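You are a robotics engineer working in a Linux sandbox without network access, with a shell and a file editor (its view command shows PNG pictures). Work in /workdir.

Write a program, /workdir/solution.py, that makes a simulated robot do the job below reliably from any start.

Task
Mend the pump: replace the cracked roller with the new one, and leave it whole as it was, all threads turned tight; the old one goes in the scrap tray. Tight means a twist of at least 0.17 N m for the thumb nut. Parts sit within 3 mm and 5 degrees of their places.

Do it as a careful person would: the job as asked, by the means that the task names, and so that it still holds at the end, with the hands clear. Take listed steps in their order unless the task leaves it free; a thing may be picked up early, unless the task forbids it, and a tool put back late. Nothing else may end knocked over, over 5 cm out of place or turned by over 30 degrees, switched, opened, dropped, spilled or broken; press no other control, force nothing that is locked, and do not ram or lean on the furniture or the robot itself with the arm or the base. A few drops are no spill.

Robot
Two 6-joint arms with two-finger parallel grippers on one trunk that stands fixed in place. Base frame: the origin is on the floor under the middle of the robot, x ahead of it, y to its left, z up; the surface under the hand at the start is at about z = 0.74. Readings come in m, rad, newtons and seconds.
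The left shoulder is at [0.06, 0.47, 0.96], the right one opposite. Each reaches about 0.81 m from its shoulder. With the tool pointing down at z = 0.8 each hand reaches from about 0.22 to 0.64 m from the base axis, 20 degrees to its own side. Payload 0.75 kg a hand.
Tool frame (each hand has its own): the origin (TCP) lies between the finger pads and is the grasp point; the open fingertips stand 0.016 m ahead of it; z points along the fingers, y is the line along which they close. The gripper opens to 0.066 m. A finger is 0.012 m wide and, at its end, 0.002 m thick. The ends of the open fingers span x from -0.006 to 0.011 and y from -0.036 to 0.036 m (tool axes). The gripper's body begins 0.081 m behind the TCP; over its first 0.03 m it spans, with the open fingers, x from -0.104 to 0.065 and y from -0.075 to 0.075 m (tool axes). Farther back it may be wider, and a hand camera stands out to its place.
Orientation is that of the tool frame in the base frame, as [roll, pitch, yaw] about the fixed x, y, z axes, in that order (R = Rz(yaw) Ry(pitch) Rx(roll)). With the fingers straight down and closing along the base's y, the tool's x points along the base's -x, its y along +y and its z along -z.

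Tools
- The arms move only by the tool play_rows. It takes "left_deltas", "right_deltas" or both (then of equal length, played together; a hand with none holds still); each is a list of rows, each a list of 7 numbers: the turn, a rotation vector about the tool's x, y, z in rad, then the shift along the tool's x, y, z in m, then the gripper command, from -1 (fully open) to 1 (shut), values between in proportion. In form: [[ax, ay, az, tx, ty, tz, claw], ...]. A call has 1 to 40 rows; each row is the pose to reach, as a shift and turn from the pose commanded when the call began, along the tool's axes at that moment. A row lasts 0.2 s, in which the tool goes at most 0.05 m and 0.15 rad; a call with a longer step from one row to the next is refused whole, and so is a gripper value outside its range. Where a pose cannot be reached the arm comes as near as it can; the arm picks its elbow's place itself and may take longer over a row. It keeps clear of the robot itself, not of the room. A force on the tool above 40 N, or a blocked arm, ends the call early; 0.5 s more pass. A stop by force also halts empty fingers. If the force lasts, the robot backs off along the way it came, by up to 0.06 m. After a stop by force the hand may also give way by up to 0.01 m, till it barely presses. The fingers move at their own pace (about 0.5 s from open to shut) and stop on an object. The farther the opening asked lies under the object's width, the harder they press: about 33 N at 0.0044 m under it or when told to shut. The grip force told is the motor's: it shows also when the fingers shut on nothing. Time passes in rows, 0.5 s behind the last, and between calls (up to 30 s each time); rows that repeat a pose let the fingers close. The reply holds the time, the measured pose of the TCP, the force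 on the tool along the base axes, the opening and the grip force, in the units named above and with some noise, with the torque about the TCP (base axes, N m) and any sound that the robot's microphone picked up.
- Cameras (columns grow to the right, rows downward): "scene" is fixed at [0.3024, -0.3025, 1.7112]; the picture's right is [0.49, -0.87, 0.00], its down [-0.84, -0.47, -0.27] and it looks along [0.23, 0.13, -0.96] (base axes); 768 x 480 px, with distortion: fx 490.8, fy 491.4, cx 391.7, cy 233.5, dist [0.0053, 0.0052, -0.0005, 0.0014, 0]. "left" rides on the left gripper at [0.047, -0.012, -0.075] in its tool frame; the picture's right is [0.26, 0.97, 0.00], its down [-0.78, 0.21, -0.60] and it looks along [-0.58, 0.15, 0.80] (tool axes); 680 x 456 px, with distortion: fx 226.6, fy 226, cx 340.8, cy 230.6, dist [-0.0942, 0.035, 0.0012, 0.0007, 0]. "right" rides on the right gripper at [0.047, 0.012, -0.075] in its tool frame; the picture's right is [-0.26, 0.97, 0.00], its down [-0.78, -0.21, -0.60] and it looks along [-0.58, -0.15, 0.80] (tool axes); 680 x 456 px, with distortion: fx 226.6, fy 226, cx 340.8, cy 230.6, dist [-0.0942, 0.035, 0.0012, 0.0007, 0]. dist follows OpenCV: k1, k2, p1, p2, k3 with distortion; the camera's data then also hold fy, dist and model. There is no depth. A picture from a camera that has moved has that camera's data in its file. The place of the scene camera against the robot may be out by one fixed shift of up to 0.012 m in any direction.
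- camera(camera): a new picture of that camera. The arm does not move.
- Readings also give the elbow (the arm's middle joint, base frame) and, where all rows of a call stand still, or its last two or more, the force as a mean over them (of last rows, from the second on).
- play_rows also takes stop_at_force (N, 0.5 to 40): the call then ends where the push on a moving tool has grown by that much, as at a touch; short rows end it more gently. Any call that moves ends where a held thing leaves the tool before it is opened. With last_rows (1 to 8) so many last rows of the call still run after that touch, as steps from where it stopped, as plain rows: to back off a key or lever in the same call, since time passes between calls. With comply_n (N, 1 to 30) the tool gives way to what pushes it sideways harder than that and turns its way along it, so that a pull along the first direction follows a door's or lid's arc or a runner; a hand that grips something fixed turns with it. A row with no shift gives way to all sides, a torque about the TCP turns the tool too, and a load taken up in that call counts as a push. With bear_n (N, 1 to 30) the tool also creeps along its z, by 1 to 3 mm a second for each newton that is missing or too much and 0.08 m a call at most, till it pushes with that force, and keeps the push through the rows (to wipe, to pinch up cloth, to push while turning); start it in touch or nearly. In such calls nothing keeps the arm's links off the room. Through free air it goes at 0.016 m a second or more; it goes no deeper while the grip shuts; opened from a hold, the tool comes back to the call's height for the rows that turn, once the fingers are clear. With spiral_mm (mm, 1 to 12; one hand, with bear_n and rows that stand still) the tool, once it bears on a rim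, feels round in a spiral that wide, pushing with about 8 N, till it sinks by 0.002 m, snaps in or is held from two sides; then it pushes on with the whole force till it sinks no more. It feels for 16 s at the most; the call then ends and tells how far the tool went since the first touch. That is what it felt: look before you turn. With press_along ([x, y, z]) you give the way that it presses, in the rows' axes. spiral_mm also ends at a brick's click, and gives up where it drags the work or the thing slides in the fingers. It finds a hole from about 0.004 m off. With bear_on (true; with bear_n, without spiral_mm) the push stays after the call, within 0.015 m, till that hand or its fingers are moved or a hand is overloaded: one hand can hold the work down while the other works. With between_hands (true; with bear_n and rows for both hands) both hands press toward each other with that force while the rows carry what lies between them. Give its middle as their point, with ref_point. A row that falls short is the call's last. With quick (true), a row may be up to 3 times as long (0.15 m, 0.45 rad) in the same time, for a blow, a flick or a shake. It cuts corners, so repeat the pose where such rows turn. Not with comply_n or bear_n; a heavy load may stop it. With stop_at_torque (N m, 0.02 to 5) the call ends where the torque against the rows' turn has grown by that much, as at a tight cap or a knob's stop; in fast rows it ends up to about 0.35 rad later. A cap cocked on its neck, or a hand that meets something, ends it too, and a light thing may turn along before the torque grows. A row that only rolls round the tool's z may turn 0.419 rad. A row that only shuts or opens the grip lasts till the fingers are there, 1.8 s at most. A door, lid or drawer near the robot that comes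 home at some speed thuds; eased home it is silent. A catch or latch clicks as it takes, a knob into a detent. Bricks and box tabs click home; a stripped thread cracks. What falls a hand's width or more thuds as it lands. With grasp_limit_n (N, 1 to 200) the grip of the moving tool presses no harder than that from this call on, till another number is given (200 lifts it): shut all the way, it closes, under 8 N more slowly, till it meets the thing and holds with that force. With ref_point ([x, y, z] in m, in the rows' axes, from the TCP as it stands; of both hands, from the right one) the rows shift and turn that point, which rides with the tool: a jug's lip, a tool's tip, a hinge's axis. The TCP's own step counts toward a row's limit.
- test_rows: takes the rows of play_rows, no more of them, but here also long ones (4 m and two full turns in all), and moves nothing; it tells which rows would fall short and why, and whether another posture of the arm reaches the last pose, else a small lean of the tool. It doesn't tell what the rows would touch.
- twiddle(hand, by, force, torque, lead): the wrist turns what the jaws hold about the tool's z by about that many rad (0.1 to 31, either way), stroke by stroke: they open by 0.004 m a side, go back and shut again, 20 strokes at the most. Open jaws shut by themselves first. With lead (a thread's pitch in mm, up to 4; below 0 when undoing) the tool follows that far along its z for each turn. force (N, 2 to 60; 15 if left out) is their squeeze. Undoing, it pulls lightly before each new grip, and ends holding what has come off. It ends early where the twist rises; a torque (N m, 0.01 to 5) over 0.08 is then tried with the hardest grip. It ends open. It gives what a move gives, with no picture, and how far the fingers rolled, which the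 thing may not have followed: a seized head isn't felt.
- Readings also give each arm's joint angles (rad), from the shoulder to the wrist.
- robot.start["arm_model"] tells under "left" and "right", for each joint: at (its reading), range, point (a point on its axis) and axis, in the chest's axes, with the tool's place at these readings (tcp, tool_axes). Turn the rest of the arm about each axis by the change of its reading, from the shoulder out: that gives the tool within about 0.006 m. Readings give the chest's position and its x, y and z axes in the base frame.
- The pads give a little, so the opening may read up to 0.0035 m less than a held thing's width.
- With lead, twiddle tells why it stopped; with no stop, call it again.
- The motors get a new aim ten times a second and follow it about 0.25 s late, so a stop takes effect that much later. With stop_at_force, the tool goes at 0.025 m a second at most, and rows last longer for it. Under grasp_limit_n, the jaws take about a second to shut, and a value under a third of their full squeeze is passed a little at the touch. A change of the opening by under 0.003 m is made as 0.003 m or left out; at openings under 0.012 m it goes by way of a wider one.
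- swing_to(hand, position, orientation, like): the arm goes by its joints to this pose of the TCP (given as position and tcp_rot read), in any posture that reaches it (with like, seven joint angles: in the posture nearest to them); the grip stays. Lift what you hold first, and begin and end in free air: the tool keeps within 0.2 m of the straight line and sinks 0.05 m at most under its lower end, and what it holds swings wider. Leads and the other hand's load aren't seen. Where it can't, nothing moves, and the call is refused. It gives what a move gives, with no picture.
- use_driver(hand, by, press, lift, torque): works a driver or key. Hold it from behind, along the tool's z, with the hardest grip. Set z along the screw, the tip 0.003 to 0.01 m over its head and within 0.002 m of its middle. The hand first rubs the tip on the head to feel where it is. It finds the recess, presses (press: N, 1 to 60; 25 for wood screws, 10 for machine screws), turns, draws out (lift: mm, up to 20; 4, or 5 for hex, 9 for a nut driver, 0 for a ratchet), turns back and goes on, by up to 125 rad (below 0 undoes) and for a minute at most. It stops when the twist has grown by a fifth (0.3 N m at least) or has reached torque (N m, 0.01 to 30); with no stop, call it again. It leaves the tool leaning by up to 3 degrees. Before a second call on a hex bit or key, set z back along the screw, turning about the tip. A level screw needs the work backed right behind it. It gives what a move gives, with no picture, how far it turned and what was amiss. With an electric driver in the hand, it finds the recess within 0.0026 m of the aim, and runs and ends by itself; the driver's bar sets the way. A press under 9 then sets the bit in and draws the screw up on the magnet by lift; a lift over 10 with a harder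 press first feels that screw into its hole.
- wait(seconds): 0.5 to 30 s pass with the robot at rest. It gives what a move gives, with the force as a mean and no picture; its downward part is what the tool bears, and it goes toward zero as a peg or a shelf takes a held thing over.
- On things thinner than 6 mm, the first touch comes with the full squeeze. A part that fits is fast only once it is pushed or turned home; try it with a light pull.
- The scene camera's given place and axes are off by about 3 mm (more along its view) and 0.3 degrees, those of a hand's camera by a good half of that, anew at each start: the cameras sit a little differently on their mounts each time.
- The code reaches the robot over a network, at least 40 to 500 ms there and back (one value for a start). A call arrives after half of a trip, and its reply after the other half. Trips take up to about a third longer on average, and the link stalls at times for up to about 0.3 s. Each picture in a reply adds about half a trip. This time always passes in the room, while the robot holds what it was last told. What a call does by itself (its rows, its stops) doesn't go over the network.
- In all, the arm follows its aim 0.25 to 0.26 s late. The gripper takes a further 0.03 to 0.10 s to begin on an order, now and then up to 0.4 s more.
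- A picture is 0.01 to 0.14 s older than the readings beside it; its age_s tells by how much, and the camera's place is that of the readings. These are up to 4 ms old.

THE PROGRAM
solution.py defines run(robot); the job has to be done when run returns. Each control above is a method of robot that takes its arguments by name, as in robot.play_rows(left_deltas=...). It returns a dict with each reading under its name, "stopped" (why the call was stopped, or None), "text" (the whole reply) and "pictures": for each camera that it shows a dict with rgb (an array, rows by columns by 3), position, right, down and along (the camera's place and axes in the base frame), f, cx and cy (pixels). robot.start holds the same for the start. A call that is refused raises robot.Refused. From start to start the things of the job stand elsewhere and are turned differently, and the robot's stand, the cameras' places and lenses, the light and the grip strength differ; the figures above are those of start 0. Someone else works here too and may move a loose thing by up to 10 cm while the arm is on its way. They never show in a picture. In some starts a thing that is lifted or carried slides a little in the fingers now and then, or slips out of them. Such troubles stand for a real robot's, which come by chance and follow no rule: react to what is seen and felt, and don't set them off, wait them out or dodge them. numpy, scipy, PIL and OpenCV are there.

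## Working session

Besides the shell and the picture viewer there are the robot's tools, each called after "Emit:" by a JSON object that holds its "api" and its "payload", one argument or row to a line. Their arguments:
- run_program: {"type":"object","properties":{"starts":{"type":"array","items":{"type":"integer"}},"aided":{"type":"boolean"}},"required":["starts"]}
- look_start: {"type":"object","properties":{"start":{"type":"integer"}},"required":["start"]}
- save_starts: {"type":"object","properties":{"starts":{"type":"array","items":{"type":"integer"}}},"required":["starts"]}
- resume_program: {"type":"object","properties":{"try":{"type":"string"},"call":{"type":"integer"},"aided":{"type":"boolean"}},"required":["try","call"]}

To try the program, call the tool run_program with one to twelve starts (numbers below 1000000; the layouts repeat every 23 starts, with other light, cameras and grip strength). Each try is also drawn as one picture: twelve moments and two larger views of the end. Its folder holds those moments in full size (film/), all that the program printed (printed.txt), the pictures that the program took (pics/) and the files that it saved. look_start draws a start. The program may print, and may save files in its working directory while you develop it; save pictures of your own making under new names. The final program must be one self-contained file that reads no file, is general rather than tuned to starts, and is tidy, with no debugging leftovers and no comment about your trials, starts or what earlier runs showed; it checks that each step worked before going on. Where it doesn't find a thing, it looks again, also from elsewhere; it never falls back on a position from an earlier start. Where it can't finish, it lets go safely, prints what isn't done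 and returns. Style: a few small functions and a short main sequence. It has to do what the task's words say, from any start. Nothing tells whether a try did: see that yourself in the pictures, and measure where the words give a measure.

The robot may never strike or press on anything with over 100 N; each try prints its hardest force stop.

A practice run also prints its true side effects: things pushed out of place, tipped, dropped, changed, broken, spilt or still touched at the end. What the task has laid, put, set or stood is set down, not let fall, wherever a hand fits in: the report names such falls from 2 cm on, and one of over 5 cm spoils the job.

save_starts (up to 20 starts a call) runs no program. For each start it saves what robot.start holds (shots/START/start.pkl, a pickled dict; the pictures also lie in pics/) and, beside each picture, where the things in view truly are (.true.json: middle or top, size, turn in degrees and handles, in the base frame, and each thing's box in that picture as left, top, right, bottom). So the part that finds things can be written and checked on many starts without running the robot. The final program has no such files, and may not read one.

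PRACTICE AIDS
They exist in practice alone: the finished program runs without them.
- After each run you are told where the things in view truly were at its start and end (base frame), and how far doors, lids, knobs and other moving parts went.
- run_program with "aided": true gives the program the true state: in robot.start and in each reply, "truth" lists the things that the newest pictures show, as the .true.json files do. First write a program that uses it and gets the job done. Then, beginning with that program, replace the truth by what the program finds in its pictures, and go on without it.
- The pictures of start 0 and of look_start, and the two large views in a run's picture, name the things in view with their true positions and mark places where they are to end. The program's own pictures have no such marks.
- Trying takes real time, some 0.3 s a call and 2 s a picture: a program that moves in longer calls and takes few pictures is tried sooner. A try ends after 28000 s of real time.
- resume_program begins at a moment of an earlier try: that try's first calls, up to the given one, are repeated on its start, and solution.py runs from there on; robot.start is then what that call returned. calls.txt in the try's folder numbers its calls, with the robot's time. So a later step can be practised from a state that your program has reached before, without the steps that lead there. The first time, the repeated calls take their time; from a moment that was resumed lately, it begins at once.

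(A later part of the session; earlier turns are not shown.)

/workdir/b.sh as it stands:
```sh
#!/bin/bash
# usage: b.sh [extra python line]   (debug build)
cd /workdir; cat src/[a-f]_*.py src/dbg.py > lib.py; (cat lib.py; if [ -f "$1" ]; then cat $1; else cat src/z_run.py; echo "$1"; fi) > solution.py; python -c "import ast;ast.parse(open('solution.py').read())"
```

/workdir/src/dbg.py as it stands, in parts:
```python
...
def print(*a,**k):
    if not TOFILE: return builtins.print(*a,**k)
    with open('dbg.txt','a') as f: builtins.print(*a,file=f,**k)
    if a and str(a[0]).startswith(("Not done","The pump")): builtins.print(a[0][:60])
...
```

Emit:
{"api": "run_program", "payload": {
  "starts": [2301,2304,2308,2309,2310,2313,2314,2317,2318,2319,2321,2303]
}}

```text
start 2301: the program ran to its end; ended at 991 s after 423 calls; force stops 0; side effects: none; picture: runs/043_start2301/film.png
truly, at the start (base frame, m): dosing pump housing middle [0.429, 0.052, 0.801], turned -135.0 degrees; pump roller middle [0.445, 0.06, 0.82], turned -135.0 degrees; new roller middle [0.603, 0.219, 0.751], turned 87.0 degrees; roller bridge middle [0.433, 0.048, 0.84], turned -135.0 degrees; pump cover middle [0.433, 0.048, 0.841], turned -135.0 degrees; thumb nut middle [0.476, 0.091, 0.86], turned -135.0 degrees; thumb nut middle [0.39, 0.005, 0.86], turned -135.0 degrees; cracked roller middle [0.421, 0.036, 0.82], turned -135.0 degrees; scrap tray top [0.525, -0.238, 0.744], turned -85.0 degrees; scrap tray middle [0.525, -0.238, 0.752], turned -85.0 degrees; doser spares board middle [0.531, 0.244, 0.75], turned -90.0 degrees
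truly, at the end (base frame, m): dosing pump housing middle [0.425, 0.054, 0.801], turned -136.0 degrees; pump roller middle [0.442, 0.061, 0.82], turned -136.0 degrees; new roller middle [0.418, 0.037, 0.82], turned -127.0 degrees; roller bridge middle [0.43, 0.049, 0.84], turned -136.0 degrees; pump cover middle [0.43, 0.05, 0.841], turned -136.0 degrees; thumb nut middle [0.473, 0.092, 0.86], turned -157.0 degrees; thumb nut middle [0.386, 0.007, 0.86], turned -143.0 degrees; cracked roller middle [0.525, -0.238, 0.758], turned -120.0 degrees; scrap tray top [0.525, -0.238, 0.744], turned -85.0 degrees; scrap tray middle [0.525, -0.238, 0.752], turned -85.0 degrees; doser spares board middle [0.531, 0.244, 0.75], turned -90.0 degrees
Trouble: the new roller is not where it should be.
The pump is mended.

start 2304: the program ran to its end; ended at 1004 s after 459 calls; force stops 1, the hardest at 40 N; side effects: none; picture: runs/043_start2304/film.png
truly, at the start (base frame, m): dosing pump housing middle [0.455, -0.143, 0.801], turned -126.0 degrees; pump roller middle [0.47, -0.132, 0.82], turned -126.0 degrees; new roller middle [0.636, 0.119, 0.751], turned -94.0 degrees; roller bridge middle [0.46, -0.146, 0.84], turned -126.0 degrees; pump cover middle [0.46, -0.146, 0.841], turned -126.0 degrees; thumb nut middle [0.496, -0.097, 0.86], turned -126.0 degrees; thumb nut middle [0.425, -0.196, 0.86], turned -126.0 degrees; cracked roller middle [0.45, -0.16, 0.82], turned -126.0 degrees; scrap tray top [0.629, -0.381, 0.744], turned -110.0 degrees; doser spares board middle [0.568, 0.155, 0.75], turned -93.0 degrees
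truly, at the end (base frame, m): dosing pump housing middle [0.455, -0.143, 0.801], turned -126.0 degrees; pump roller middle [0.47, -0.132, 0.82], turned -126.0 degrees; new roller middle [0.45, -0.16, 0.82], turned -75.0 degrees; roller bridge middle [0.461, -0.146, 0.84], turned -126.0 degrees; pump cover middle [0.461, -0.146, 0.841], turned -126.0 degrees; thumb nut middle [0.496, -0.097, 0.86], turned -132.0 degrees; thumb nut middle [0.424, -0.195, 0.86], turned 158.0 degrees; cracked roller middle [0.636, -0.381, 0.758], turned -160.0 degrees; scrap tray top [0.63, -0.381, 0.744], turned -110.0 degrees; scrap tray middle [0.63, -0.381, 0.752], turned -110.0 degrees
Trouble: the new roller is not where it should be.
The pump is mended.

start 2308: the program ran to its end; ended at 1230 s after 568 calls; force stops 1, the hardest at 40 N; side effects: none; picture: runs/043_start2308/film.png
truly, at the start (base frame, m): dosing pump housing middle [0.46, -0.059, 0.801], turned -83.0 degrees; pump roller middle [0.464, -0.041, 0.82], turned -83.0 degrees; new roller middle [0.563, 0.263, 0.751], turned -10.0 degrees; roller bridge middle [0.466, -0.058, 0.84], turned -83.0 degrees; pump cover middle [0.466, -0.058, 0.841], turned -83.0 degrees; thumb nut middle [0.458, 0.002, 0.86], turned -83.0 degrees; thumb nut middle [0.473, -0.119, 0.86], turned -83.0 degrees; cracked roller middle [0.468, -0.075, 0.82], turned -83.0 degrees; scrap tray top [0.546, -0.304, 0.744], turned -87.0 degrees; doser spares board middle [0.548, 0.196, 0.75], turned -97.0 degrees; scrap tray middle [0.546, -0.304, 0.752], turned -87.0 degrees
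truly, at the end (base frame, m): dosing pump housing middle [0.457, -0.057, 0.801], turned -82.0 degrees; pump roller middle [0.46, -0.039, 0.82], turned -82.0 degrees; new roller middle [0.466, -0.073, 0.82], turned 126.0 degrees; roller bridge middle [0.463, -0.056, 0.84], turned -82.0 degrees; pump cover middle [0.464, -0.056, 0.841], turned -82.0 degrees; thumb nut middle [0.454, 0.004, 0.86], turned -168.0 degrees; thumb nut middle [0.471, -0.117, 0.86], turned -88.0 degrees; scrap tray middle [0.546, -0.304, 0.752], turned -87.0 degrees; doser spares board middle [0.548, 0.196, 0.75], turned -97.0 degrees
Trouble: the pump is not where it was.
The pump is mended.

start 2309: the program ran to its end; ended at 940 s after 390 calls; force stops 0; side effects: none; picture: runs/043_start2309/film.png
truly, at the start (base frame, m): dosing pump housing middle [0.456, -0.087, 0.801], turned -63.0 degrees; pump roller middle [0.454, -0.069, 0.82], turned -63.0 degrees; new roller middle [0.581, 0.268, 0.751], turned -175.0 degrees; roller bridge middle [0.462, -0.084, 0.84], turned -63.0 degrees; pump cover middle [0.462, -0.084, 0.841], turned -63.0 degrees; thumb nut middle [0.434, -0.03, 0.86], turned -63.0 degrees; thumb nut middle [0.49, -0.138, 0.86], turned -63.0 degrees; cracked roller middle [0.47, -0.099, 0.82], turned -63.0 degrees; scrap tray top [0.575, -0.302, 0.744], turned -66.0 degrees; doser spares board middle [0.581, 0.192, 0.75], turned -92.0 degrees; scrap tray middle [0.575, -0.302, 0.752], turned -66.0 degrees
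truly, at the end (base frame, m): 
Trouble: the cover is not in the fingers.
Trouble: stopped in row 9 (right hand): the held thing left the tool; the commanded pose is now the measured one.
Trouble: the cover is nowhere to be seen.
Trouble: the cover is nowhere to be seen.
Trouble: the cover is nowhere to be seen.
Not done: take off the cover; take off the bridge; tell which roller is cracked; put it in the scrap tray; mount the new roller; mount the bridge; mount the cover; screw a thumb nut on tight; screw a thumb nut on tight; check the scrap tray.

start 2310: the program ran to its end; ended at 817 s after 390 calls; force stops 0; side effects: none; picture: runs/043_start2310/film.png
truly, at the start (base frame, m): dosing pump housing middle [0.417, 0.053, 0.801], turned -144.0 degrees; pump roller middle [0.434, 0.059, 0.82], turned -144.0 degrees; new roller middle [0.553, 0.267, 0.762], turned 52.0 degrees; roller bridge middle [0.421, 0.048, 0.84], turned -144.0 degrees; pump cover middle [0.421, 0.048, 0.841], turned -144.0 degrees; thumb nut middle [0.47, 0.085, 0.86], turned -144.0 degrees; thumb nut middle [0.371, 0.012, 0.86], turned -144.0 degrees; cracked roller middle [0.407, 0.038, 0.82], turned -144.0 degrees; scrap tray top [0.497, -0.267, 0.744], turned -87.0 degrees; scrap tray middle [0.497, -0.267, 0.752], turned -87.0 degrees; doser spares board middle [0.501, 0.236, 0.75], turned -108.0 degrees
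truly, at the end (base frame, m): dosing pump housing middle [0.416, 0.056, 0.801], turned -143.0 degrees; pump roller middle [0.434, 0.062, 0.82], turned -143.0 degrees; new roller middle [0.407, 0.041, 0.82], turned 103.0 degrees; roller bridge middle [0.421, 0.051, 0.84], turned -143.0 degrees; pump cover middle [0.419, 0.051, 0.841], turned -143.0 degrees; thumb nut middle [0.469, 0.088, 0.86], turned -152.0 degrees; thumb nut middle [0.371, 0.015, 0.86], turned -159.0 degrees; cracked roller middle [0.5, -0.269, 0.758], turned 29.0 degrees; scrap tray top [0.497, -0.267, 0.744], turned -87.0 degrees; scrap tray middle [0.497, -0.267, 0.752], turned -87.0 degrees; doser spares board middle [0.501, 0.236, 0.75], turned -108.0 degrees
The pump is mended.

start 2313: the program ran to its end; ended at 908 s after 460 calls; force stops 0; side effects: none; picture: runs/043_start2313/film.png
truly, at the start (base frame, m): dosing pump housing middle [0.464, -0.068, 0.801], turned -52.0 degrees; pump roller middle [0.458, -0.051, 0.82], turned -52.0 degrees; new roller middle [0.496, 0.188, 0.762], turned -161.0 degrees; roller bridge middle [0.469, -0.064, 0.84], turned -52.0 degrees; pump cover middle [0.469, -0.064, 0.841], turned -52.0 degrees; thumb nut middle [0.431, -0.016, 0.86], turned -52.0 degrees; thumb nut middle [0.507, -0.112, 0.86], turned -52.0 degrees; cracked roller middle [0.48, -0.078, 0.82], turned -52.0 degrees; scrap tray top [0.5, -0.299, 0.744], turned -117.0 degrees; scrap tray middle [0.5, -0.299, 0.752], turned -117.0 degrees; doser spares board middle [0.522, 0.215, 0.75], turned -81.0 degrees
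truly, at the end (base frame, m): dosing pump housing middle [0.456, -0.07, 0.801], turned -46.0 degrees; pump roller middle [0.448, -0.053, 0.82], turned -46.0 degrees; new roller middle [0.472, -0.077, 0.82], turned -131.0 degrees; roller bridge middle [0.46, -0.065, 0.84], turned -46.0 degrees; pump cover middle [0.461, -0.065, 0.841], turned -46.0 degrees; thumb nut middle [0.418, -0.021, 0.86], turned -75.0 degrees; thumb nut middle [0.502, -0.11, 0.86], turned -63.0 degrees; cracked roller middle [0.505, -0.296, 0.758], turned -148.0 degrees; scrap tray top [0.5, -0.299, 0.744], turned -117.0 degrees; scrap tray middle [0.5, -0.299, 0.752], turned -117.0 degrees; doser spares board middle [0.522, 0.215, 0.75], turned -81.0 degrees
The pump is mended.

start 2314: the program ran to its end; ended at 999 s after 522 calls; force stops 0; side effects: none; picture: runs/043_start2314/film.png
truly, at the start (base frame, m): dosing pump housing middle [0.464, -0.077, 0.801], turned -102.0 degrees; pump roller middle [0.474, -0.062, 0.82], turned -102.0 degrees; new roller middle [0.597, 0.102, 0.751], turned -97.0 degrees; roller bridge middle [0.47, -0.078, 0.84], turned -102.0 degrees; pump cover middle [0.47, -0.078, 0.841], turned -102.0 degrees; thumb nut middle [0.482, -0.019, 0.86], turned -102.0 degrees; thumb nut middle [0.458, -0.138, 0.86], turned -102.0 degrees; cracked roller middle [0.467, -0.095, 0.82], turned -102.0 degrees; scrap tray top [0.561, -0.343, 0.744], turned -88.0 degrees; doser spares board middle [0.526, 0.146, 0.75], turned -100.0 degrees; scrap tray middle [0.561, -0.343, 0.752], turned -88.0 degrees
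truly, at the end (base frame, m): dosing pump housing middle [0.455, -0.074, 0.801], turned -95.0 degrees; pump roller middle [0.462, -0.058, 0.82], turned -95.0 degrees; new roller middle [0.459, -0.092, 0.82], turned -155.0 degrees; roller bridge middle [0.461, -0.075, 0.84], turned -95.0 degrees; pump cover middle [0.461, -0.075, 0.841], turned -95.0 degrees; thumb nut middle [0.466, -0.014, 0.86], turned -128.0 degrees; thumb nut middle [0.455, -0.136, 0.86], turned -122.0 degrees; cracked roller middle [0.564, -0.341, 0.758], turned -153.0 degrees; scrap tray top [0.561, -0.343, 0.744], turned -88.0 degrees; scrap tray middle [0.561, -0.343, 0.752], turned -88.0 degrees; doser spares board middle [0.526, 0.146, 0.75], turned -100.0 degrees
The pump is mended.

start 2317: the program ran to its end; ended at 1050 s after 495 calls; force stops 0; side effects: none; picture: runs/043_start2317/film.png
truly, at the start (base frame, m): dosing pump housing middle [0.437, -0.074, 0.801], turned -120.0 degrees; pump roller middle [0.451, -0.062, 0.82], turned -120.0 degrees; new roller middle [0.561, 0.197, 0.762], turned 9.0 degrees; roller bridge middle [0.443, -0.077, 0.84], turned -120.0 degrees; pump cover middle [0.443, -0.077, 0.841], turned -120.0 degrees; thumb nut middle [0.473, -0.024, 0.86], turned -120.0 degrees; thumb nut middle [0.412, -0.129, 0.86], turned -120.0 degrees; cracked roller middle [0.434, -0.092, 0.82], turned -120.0 degrees; scrap tray top [0.501, -0.299, 0.744], turned -115.0 degrees; doser spares board middle [0.538, 0.171, 0.75], turned -118.0 degrees; scrap tray middle [0.501, -0.299, 0.752], turned -115.0 degrees
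truly, at the end (base frame, m): dosing pump housing middle [0.437, -0.074, 0.801], turned -120.0 degrees; pump roller middle [0.451, -0.062, 0.82], turned -120.0 degrees; new roller middle [0.433, -0.091, 0.82], turned -40.0 degrees; roller bridge middle [0.442, -0.077, 0.84], turned -120.0 degrees; pump cover middle [0.442, -0.078, 0.841], turned -121.0 degrees; thumb nut middle [0.473, -0.024, 0.86], turned -145.0 degrees; thumb nut middle [0.411, -0.129, 0.86], turned -127.0 degrees; cracked roller middle [0.505, -0.298, 0.758], turned -149.0 degrees; scrap tray top [0.501, -0.299, 0.744], turned -115.0 degrees; scrap tray middle [0.501, -0.299, 0.752], turned -115.0 degrees; doser spares board middle [0.538, 0.171, 0.75], turned -118.0 degrees
The pump is mended.

start 2318: the program ran to its end; ended at 782 s after 378 calls; force stops 0; side effects: none; picture: runs/043_start2318/film.png
truly, at the start (base frame, m): dosing pump housing middle [0.443, -0.094, 0.801], turned -22.0 degrees; pump roller middle [0.429, -0.082, 0.82], turned -22.0 degrees; new roller middle [0.583, 0.129, 0.762], turned 14.0 degrees; roller bridge middle [0.445, -0.088, 0.84], turned -22.0 degrees; pump cover middle [0.445, -0.088, 0.841], turned -22.0 degrees; thumb nut middle [0.388, -0.065, 0.86], turned -22.0 degrees; thumb nut middle [0.501, -0.111, 0.86], turned -22.0 degrees; cracked roller middle [0.461, -0.095, 0.82], turned -22.0 degrees; scrap tray top [0.555, -0.314, 0.744], turned -76.0 degrees; doser spares board middle [0.552, 0.171, 0.75], turned -97.0 degrees; scrap tray middle [0.555, -0.314, 0.752], turned -76.0 degrees
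truly, at the end (base frame, m): dosing pump housing middle [0.441, -0.095, 0.801], turned -22.0 degrees; pump roller middle [0.427, -0.083, 0.82], turned -22.0 degrees; new roller middle [0.458, -0.096, 0.82], turned -92.0 degrees; roller bridge middle [0.443, -0.089, 0.84], turned -22.0 degrees; pump cover middle [0.442, -0.089, 0.841], turned -22.0 degrees; thumb nut middle [0.387, -0.066, 0.86], turned -51.0 degrees; thumb nut middle [0.499, -0.113, 0.86], turned -40.0 degrees; cracked roller middle [0.56, -0.312, 0.758], turned 8.0 degrees; scrap tray top [0.555, -0.314, 0.744], turned -76.0 degrees; scrap tray middle [0.555, -0.314, 0.752], turned -76.0 degrees; doser spares board middle [0.552, 0.171, 0.75], turned -97.0 degrees
The pump is mended.

start 2319: the program ran to its end; ended at 1234 s after 518 calls; force stops 1, the hardest at 40 N; side effects: none; picture: runs/043_start2319/film.png
truly, at the start (base frame, m): dosing pump housing middle [0.355, -0.016, 0.801], turned -140.0 degrees; pump roller middle [0.372, -0.01, 0.82], turned -140.0 degrees; new roller middle [0.578, 0.222, 0.762], turned 91.0 degrees; roller bridge middle [0.359, -0.021, 0.84], turned -140.0 degrees; pump cover middle [0.359, -0.021, 0.841], turned -140.0 degrees; thumb nut middle [0.406, 0.018, 0.86], turned -140.0 degrees; thumb nut middle [0.312, -0.06, 0.86], turned -140.0 degrees; cracked roller middle [0.345, -0.032, 0.82], turned -140.0 degrees; scrap tray top [0.549, -0.264, 0.744], turned -88.0 degrees; doser spares board middle [0.53, 0.239, 0.75], turned -78.0 degrees; scrap tray middle [0.549, -0.264, 0.752], turned -88.0 degrees
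truly, at the end (base frame, m): dosing pump housing middle [0.354, -0.012, 0.801], turned -136.0 degrees; pump roller middle [0.37, -0.004, 0.82], turned -136.0 degrees; new roller middle [0.346, -0.028, 0.82], turned 69.0 degrees; roller bridge middle [0.358, -0.016, 0.84], turned -136.0 degrees; pump cover middle [0.358, -0.017, 0.841], turned -136.0 degrees; thumb nut middle [0.402, 0.026, 0.86], turned -98.0 degrees; thumb nut middle [0.314, -0.058, 0.86], turned -178.0 degrees; cracked roller middle [0.55, -0.262, 0.758], turned -166.0 degrees; scrap tray top [0.549, -0.264, 0.744], turned -88.0 degrees; scrap tray middle [0.549, -0.264, 0.752], turned -88.0 degrees; doser spares board middle [0.53, 0.239, 0.75], turned -78.0 degrees
Trouble: stopped in row 7 (right hand): the force on the tool passed its limit at 40 N (the readings are from after the stop); the commanded pose is now the measured one.
The pump is mended.

start 2321: the program ran to its end; ended at 1024 s after 532 calls; force stops 0; side effects: none; picture: runs/043_start2321/film.png
truly, at the start (base frame, m): dosing pump housing middle [0.475, -0.077, 0.801], turned -168.0 degrees; pump roller middle [0.494, -0.079, 0.82], turned -168.0 degrees; new roller middle [0.523, 0.142, 0.754], turned -27.0 degrees; roller bridge middle [0.477, -0.083, 0.84], turned -168.0 degrees; pump cover middle [0.477, -0.083, 0.841], turned -168.0 degrees; thumb nut middle [0.536, -0.071, 0.86], turned -168.0 degrees; thumb nut middle [0.417, -0.095, 0.86], turned -168.0 degrees; cracked roller middle [0.46, -0.086, 0.82], turned -168.0 degrees; scrap tray top [0.622, -0.287, 0.744], turned -105.0 degrees; doser spares board middle [0.55, 0.23, 0.75], turned -80.0 degrees
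truly, at the end (base frame, m): dosing pump housing middle [0.476, -0.078, 0.801], turned -171.0 degrees; pump roller middle [0.493, -0.082, 0.82], turned -172.0 degrees; new roller middle [0.46, -0.087, 0.82], turned -99.0 degrees; roller bridge middle [0.476, -0.084, 0.84], turned -171.0 degrees; pump cover middle [0.477, -0.085, 0.841], turned -171.0 degrees; thumb nut middle [0.537, -0.075, 0.86], turned 162.0 degrees; thumb nut middle [0.416, -0.093, 0.86], turned 163.0 degrees; cracked roller middle [0.627, -0.286, 0.758], turned -170.0 degrees; scrap tray top [0.622, -0.287, 0.744], turned -105.0 degrees; doser spares board middle [0.55, 0.23, 0.75], turned -80.0 degrees; scrap tray middle [0.622, -0.287, 0.752], turned -105.0 degrees
The pump is mended.

start 2303: the program ran to its end; ended at 1151 s after 567 calls; force stops 0; side effects: none; picture: runs/043_start2303/film.png
truly, at the start (base frame, m): dosing pump housing middle [0.482, 0.067, 0.801], turned -73.0 degrees; new roller middle [0.614, 0.25, 0.754], turned -167.0 degrees; roller bridge middle [0.487, 0.069, 0.84], turned -73.0 degrees; pump cover middle [0.487, 0.069, 0.841], turned -73.0 degrees; thumb nut middle [0.469, 0.127, 0.86], turned -73.0 degrees; thumb nut middle [0.506, 0.011, 0.86], turned -73.0 degrees; scrap tray top [0.55, -0.223, 0.744], turned -80.0 degrees; scrap tray middle [0.55, -0.223, 0.752], turned -80.0 degrees; doser spares board middle [0.587, 0.339, 0.75], turned -97.0 degrees
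truly, at the end (base frame, m): dosing pump housing middle [0.481, 0.061, 0.801], turned -74.0 degrees; pump roller middle [0.483, 0.079, 0.82], turned -74.0 degrees; new roller middle [0.492, 0.047, 0.82], turned 147.0 degrees; roller bridge middle [0.487, 0.062, 0.84], turned -74.0 degrees; pump cover middle [0.486, 0.063, 0.841], turned -74.0 degrees; thumb nut middle [0.47, 0.121, 0.86], turned -100.0 degrees; thumb nut middle [0.504, 0.004, 0.86], turned -76.0 degrees; cracked roller middle [0.554, -0.223, 0.758], turned -99.0 degrees; scrap tray top [0.55, -0.223, 0.744], turned -80.0 degrees; doser spares board middle [0.587, 0.339, 0.75], turned -97.0 degrees; scrap tray middle [0.55, -0.223, 0.752], turned -80.0 degrees
Trouble: the thumb nut does not sit as it should.
The pump is mended.
```

```bash
cd /workdir && cp solution.py final_v043.py; mkdir -p keep; for s in 2309 2308 2303 2319; do cp -r runs/043_start$s/pics keep/p$s; cp -r runs/043_start$s/film keep/f$s; done; ls runs/043_start2309 runs/043_start2309/film; ls runs/043_start2309/pics | wc -l; ls runs/043_start2309/pics | head -8; sed -n 1,400p runs/043_start2309/calls.txt | awk '{printf "%s:%s:%s ", $1,int($2),substr($4,1,1)}' | cut -c1-4000
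```

```text
runs/043_start2309:
calls.txt
film
film.png
pics
printed.txt
solution.py

runs/043_start2309/film:
00_0s.png
01_30s.png
02_70s.png
03_123s.png
04_178s.png
05_254s.png
06_317s.png
07_424s.png
08_592s.png
09_726s.png
10_833s.png
11_940s.png
264
000_left.json
000_left.png
000_right.json
000_right.png
000_scene.json
000_scene.png
002_left.json
002_left.png
1:1:s 2:2:c 3:4:s 4:4:c 5:5:s 6:5:c 7:13:p 8:13:c 9:17:s 10:23:p 11:23:c 12:26:p 13:27:c 14:29:s 15:29:c 16:31:s 17:31:c 18:32:s 19:39:p 20:40:c 21:44:p 22:45:c 23:48:p 24:48:c 25:54:p 26:54:c 27:57:p 28:58:p 29:61:p 30:61:c 31:70:p 32:72:p 33:73:c 34:75:p 35:76:p 36:78:p 37:79:c 38:87:p 39:92:p 40:92:c 41:95:p 42:96:p 43:99:p 44:99:c 45:108:p 46:111:p 47:111:c 48:114:p 49:115:p 50:117:p 51:117:c 52:121:p 53:123:s 54:130:p 55:130:c 56:136:p 57:136:c 58:139:p 59:141:p 60:142:p 61:142:c 62:144:p 63:145:p 64:148:p 65:148:c 66:153:p 67:156:p 68:156:c 69:161:p 70:165:p 71:165:c 72:169:p 73:173:p 74:173:c 75:177:p 76:181:p 77:181:c 78:186:p 79:189:p 80:190:c 81:194:p 82:198:p 83:198:c 84:200:p 85:204:p 86:207:p 87:207:c 88:209:p 89:211:p 90:213:p 91:214:p 92:216:p 93:217:c 94:219:p 95:219:s 96:225:p 97:225:c 98:227:p 99:229:p 100:231:p 101:231:c 102:238:p 103:238:c 104:241:p 105:243:p 106:244:p 107:244:c 108:246:p 109:248:p 110:248:c 111:253:p 112:257:p 113:257:c 114:261:p 115:265:p 116:265:c 117:267:p 118:272:p 119:275:p 120:275:c 121:280:p 122:284:p 123:284:c 124:288:p 125:292:p 126:292:c 127:296:p 128:300:p 129:300:c 130:305:p 131:308:p 132:308:c 133:311:p 134:312:p 135:314:p 136:314:c 137:316:p 138:317:s 139:323:p 140:323:c 141:325:p 142:327:p 143:329:p 144:329:c 145:336:p 146:337:c 147:339:p 148:340:p 149:343:p 150:343:c 151:344:p 152:346:p 153:348:p 154:350:p 155:351:s 156:356:p 157:356:c 158:361:p 159:362:c 160:364:p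 161:365:p 162:367:p 163:369:p 164:370:p 165:372:p 166:374:p 167:376:p 168:378:p 169:379:p 170:381:p 171:381:c 172:385:p 173:386:p 174:387:p 175:388:p 176:389:s 177:393:p 178:393:c 179:398:p 180:399:c 181:401:p 182:403:p 183:404:p 184:406:p 185:408:p 186:409:p 187:411:p 188:413:p 189:419:p 190:419:c 191:423:s 192:423:c 193:429:p 194:430:c 195:433:s 196:439:p 197:439:c 198:446:p 199:446:c 200:455:p 201:455:c 202:458:s 203:463:p 204:463:c 205:467:p 206:467:c 207:474:p 208:474:c 209:478:s 210:482:p 211:482:c 212:487:p 213:487:c 214:490:s 215:496:p 216:496:c 217:500:s 218:504:p 219:504:c 220:508:p 221:508:c 222:513:p 223:513:c 224:519:p 225:519:c 226:525:p 227:525:c 228:530:p 229:531:c 230:534:s 231:539:p 232:539:c 233:543:p 234:544:c 235:547:p 236:547:c 237:552:p 238:552:c 239:556:p 240:556:c 241:561:p 242:562:c 243:565:s 244:570:p 245:571:c 246:572:p 247:574:p 248:575:s 249:577:s 250:584:p 251:584:c 252:589:p 253:589:c 254:591:p 255:593:p 256:595:p 257:596:p 258:598:p 259:600:p 260:602:p 261:604:p 262:610:p 263:610:c 264:613:s 265:614:c 266:620:p 267:620:c 268:624:s 269:629:p 270:630:c 271:639:p 272:639:c 273:642:s 274:649:p 275:649:c 276:655:p 277:655:c 278:659:s 279:664:p 280:664:c 281:668:p 282:669:c 283:671:s 284:677:p 285:678:c 286:681:s 287:686:p 288:686:c 289:690:p 290:690:c 291:695:p 292:695:c 293:701:p 294:701:c 295:707:p 296:707:c 297:713:p 298:713:c 299:716:s 300:721:p 301:721:c 302:726:p 303:726:c 304:730:p 305:731:c 306:735:p 307:735:c 308:740:p 309:740:c 310:743:s 311:748:p 312:749:c 313:750:p 314:752:p 315:753:s 316:755:s 317:761:p 318:762:c 319:767:p 320:767:c 321:769:p 322:771:p 323:772:p 324:774:p 325:776:p 326:778:p 327:779:p 328:781:p 329:787:p 330:787:c 331:791:s 332:791:c 333:797:p 334:797:c 335:802:s 336:807:p 337:807:c 338:810:s 339:816:p 340:816:c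 341:821:s 342:826:p 343:827:c 344:832:p 345:833:c 346:836:p 347:836:c 348:839:s 349:844:p 350:845:c 351:848:s 352:853:p 353:853:c 354:858:p 355:858:c 356:860:p 357:861:c 358:865:p 359:865:c 360:869:p 361:870:c 362:874:p 363:874:c 364:880:p 365:880:c 366:886:p 367:886:c 368:891:p 369:892:c 370:895:s 371:899:p 372:900:c 373:904:p 374:904:c 375:907:p 376:907:c 377:912:p 378:912:c 379:916:p 380:916:c 381:921:p 382:922:c 383:925:s 384:930:p 385:931:c 386:932:p 387:934:p 388:935:s 389:937:p 390:939:s 
```

View /workdir/runs/043_start2309/film.png

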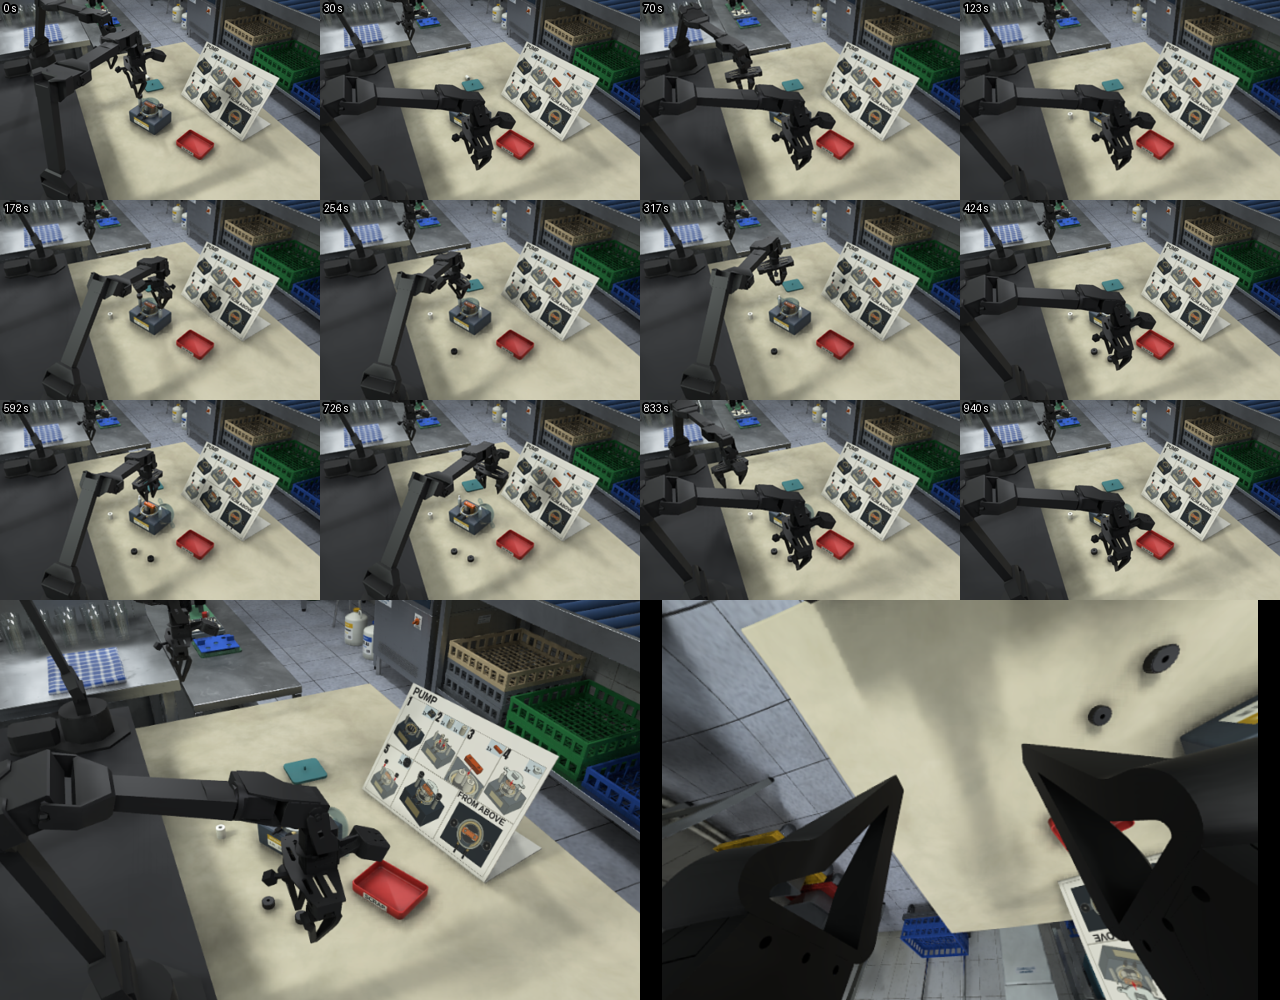

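View /workdir/runs/043_start2308/film.png

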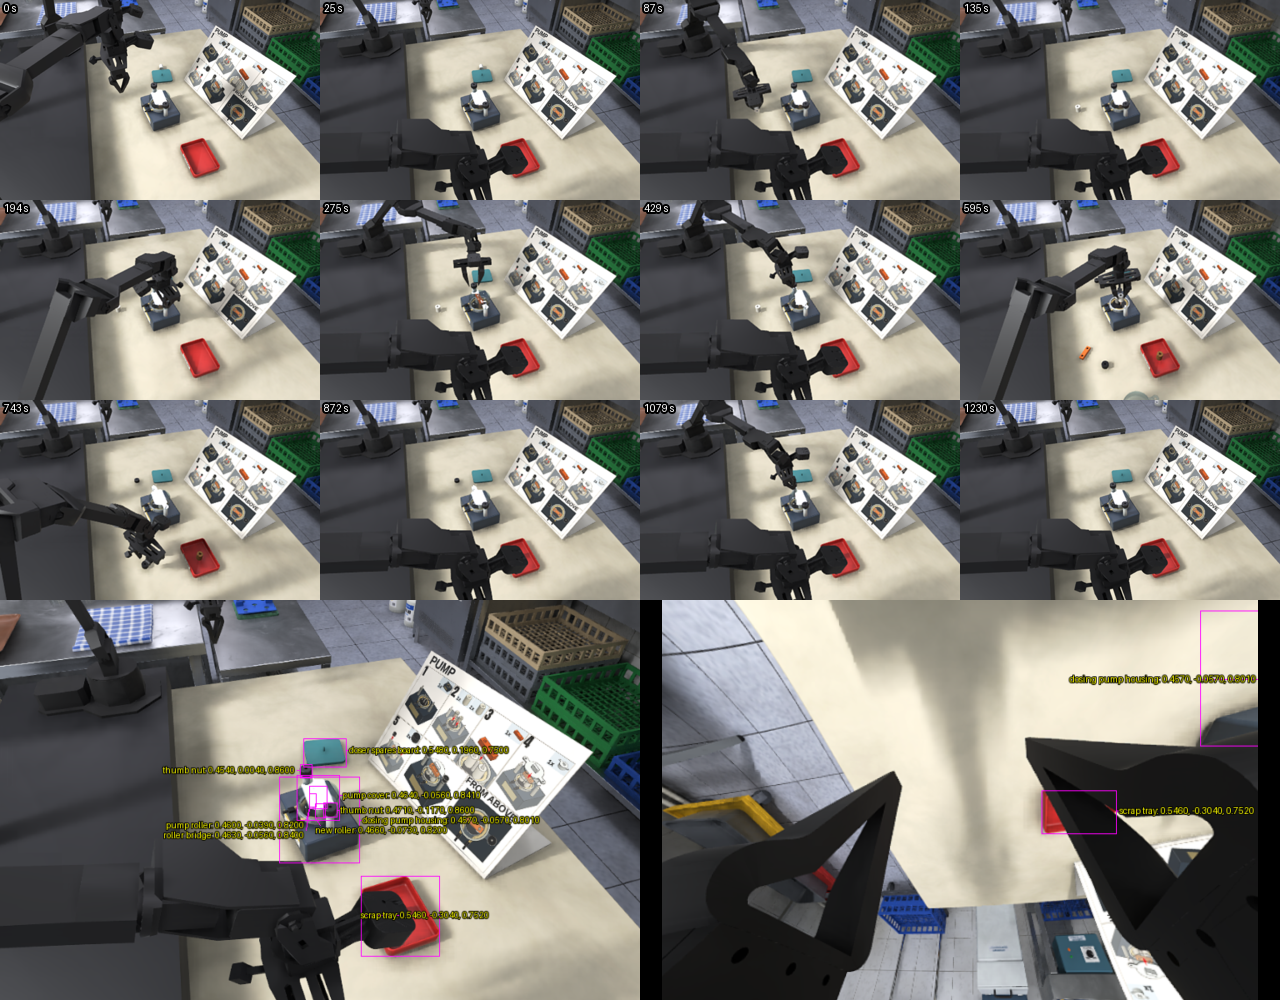

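```bash
cd /workdir && ls keep/p2309 | grep png | sed -n 45,62p | tr '\n' ' '; python - <<'E'
import cv2,numpy as np
ims=[]
for n in (146,150,157,171,178,190):
    im=cv2.imread(f'keep/p2309/{n:03d}_right.png'); im=(255*(im/255.)**.7).astype(np.uint8); cv2.putText(im,str(n),(5,20),0,.7,(0,0,255),2); ims.append(im)
cv2.imwrite('v/m.png',np.vstack([np.hstack(ims[i:i+2]) for i in (0,2,4)]))
E
```

```text
159_right.png 162_right.png 166_right.png 171_right.png 175_right.png 178_right.png 182_right.png 190_right.png 192_right.png 205_right.png 212_right.png 215_right.png 225_right.png 228_scene.png 230_right.png 233_left.png 236_left.png 238_left.png [ WARN:0@0.019] global loadsave.cpp:275 findDecoder imread_('keep/p2309/146_right.png'): can't open/read file: check file path/integrity
Traceback (most recent call last):
  File "<stdin>", line 4, in <module>
TypeError: unsupported operand type(s) for /: 'NoneType' and 'float'
```

View /workdir/v/m.png

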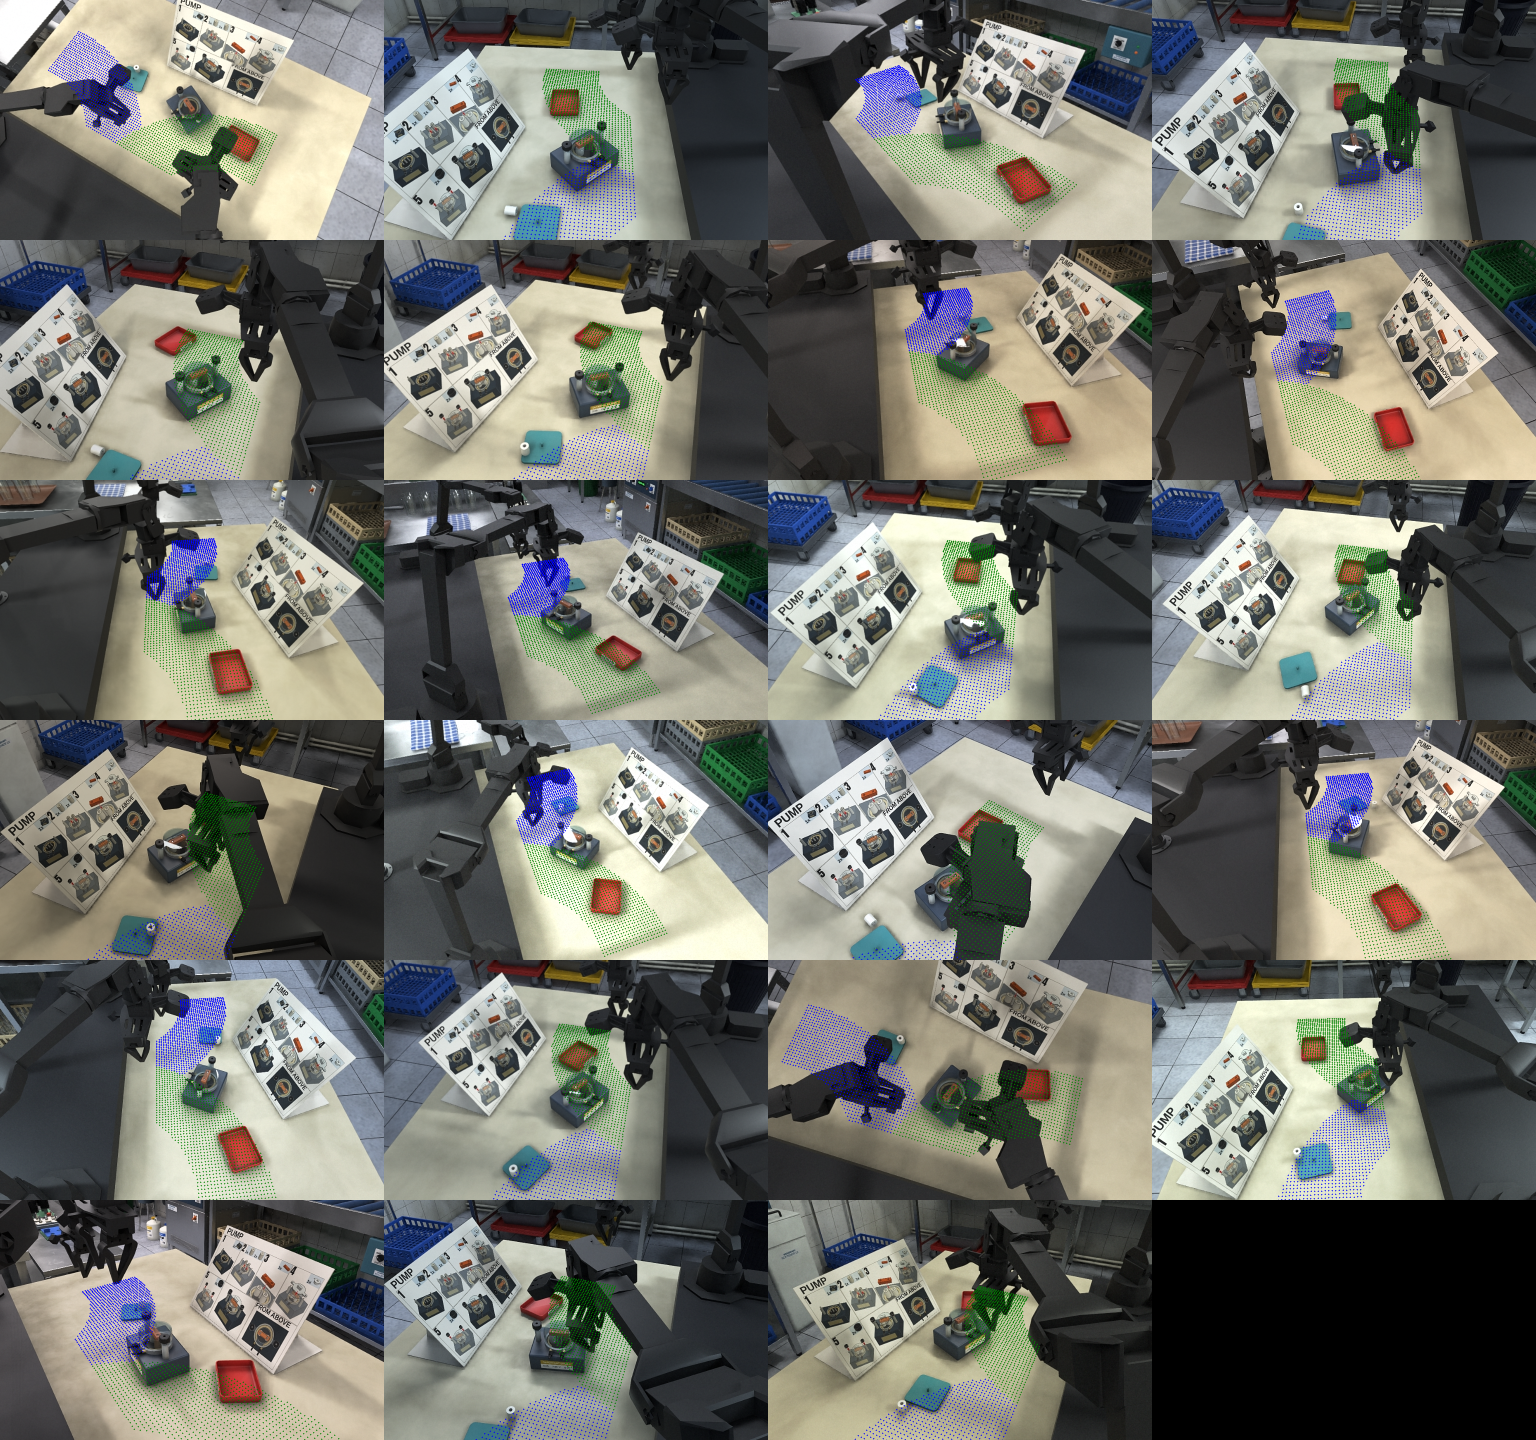

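```bash
cd /workdir && cat > pm.py <<'E'
import cv2,numpy as np,sys,glob
run,pics,cols=sys.argv[1],sys.argv[2],int(sys.argv[3])
calls=[int(l.split()[0]) for l in open(f'runs/{run}/calls.txt') if 'camera' in l]
files=[f for f in sorted(glob.glob(pics+'/*.png')) if '/000_' not in f]; M=dict(zip(calls,files)); print(len(calls),len(files))
ims=[]
for n in map(int,sys.argv[4:]):
    im=cv2.resize(cv2.imread(M[n]),(680,456)); im=(255*(im/255.)**.7).astype(np.uint8); cv2.putText(im,str(n),(5,20),0,.7,(0,0,255),2); ims.append(im); print(n,M[n])
while len(ims)%cols: ims.append(ims[0]*0)
cv2.imwrite('v/n.png',np.vstack([np.hstack(ims[i:i+cols]) for i in range(0,len(ims),cols)]))
E
python pm.py 043_start2309 keep/p2309 2 146 150 157 171 178 190
```

```text
129 129
146 keep/p2309/178_right.png
150 keep/p2309/182_right.png
157 keep/p2309/190_right.png
171 keep/p2309/205_right.png
178 keep/p2309/212_right.png
190 keep/p2309/225_right.png
```

View /workdir/v/n.png

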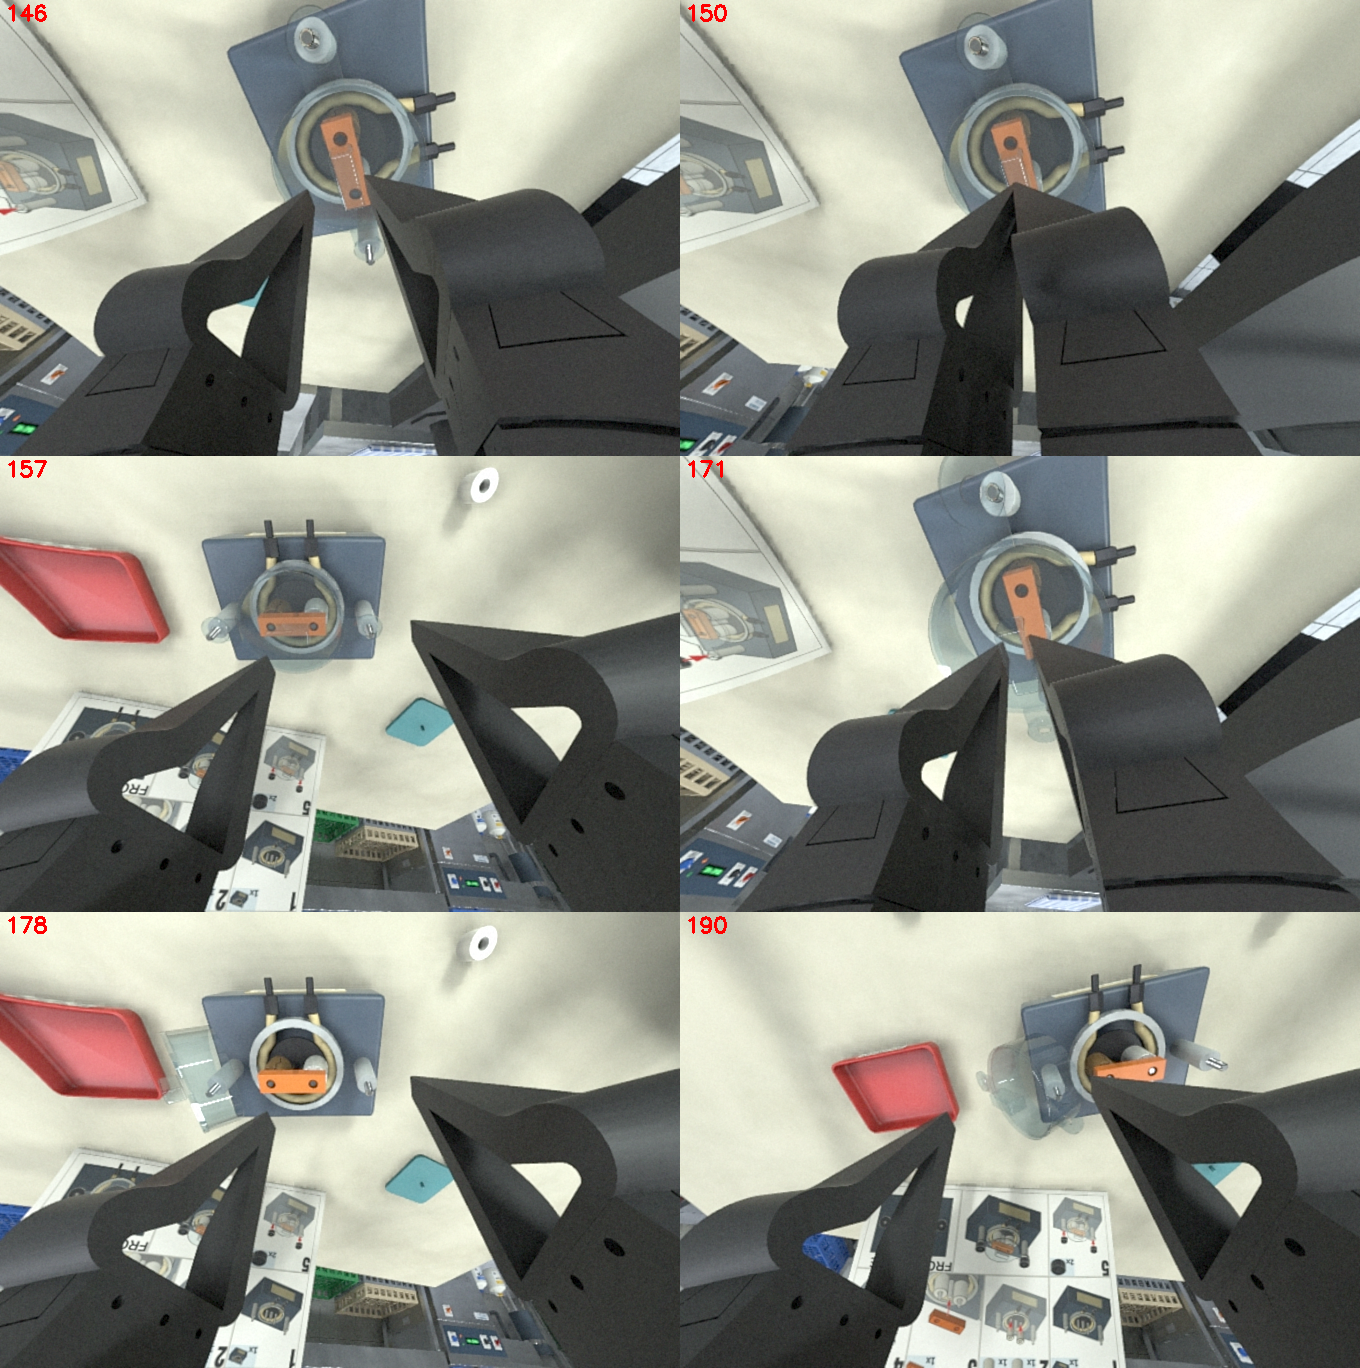

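```bash
cd /workdir && ./b.sh "" && tail -2 solution.py
```

```text
    dump(LOG, 'log.pkl'); dump(MOVES, 'moves.pkl')  # DBG
```

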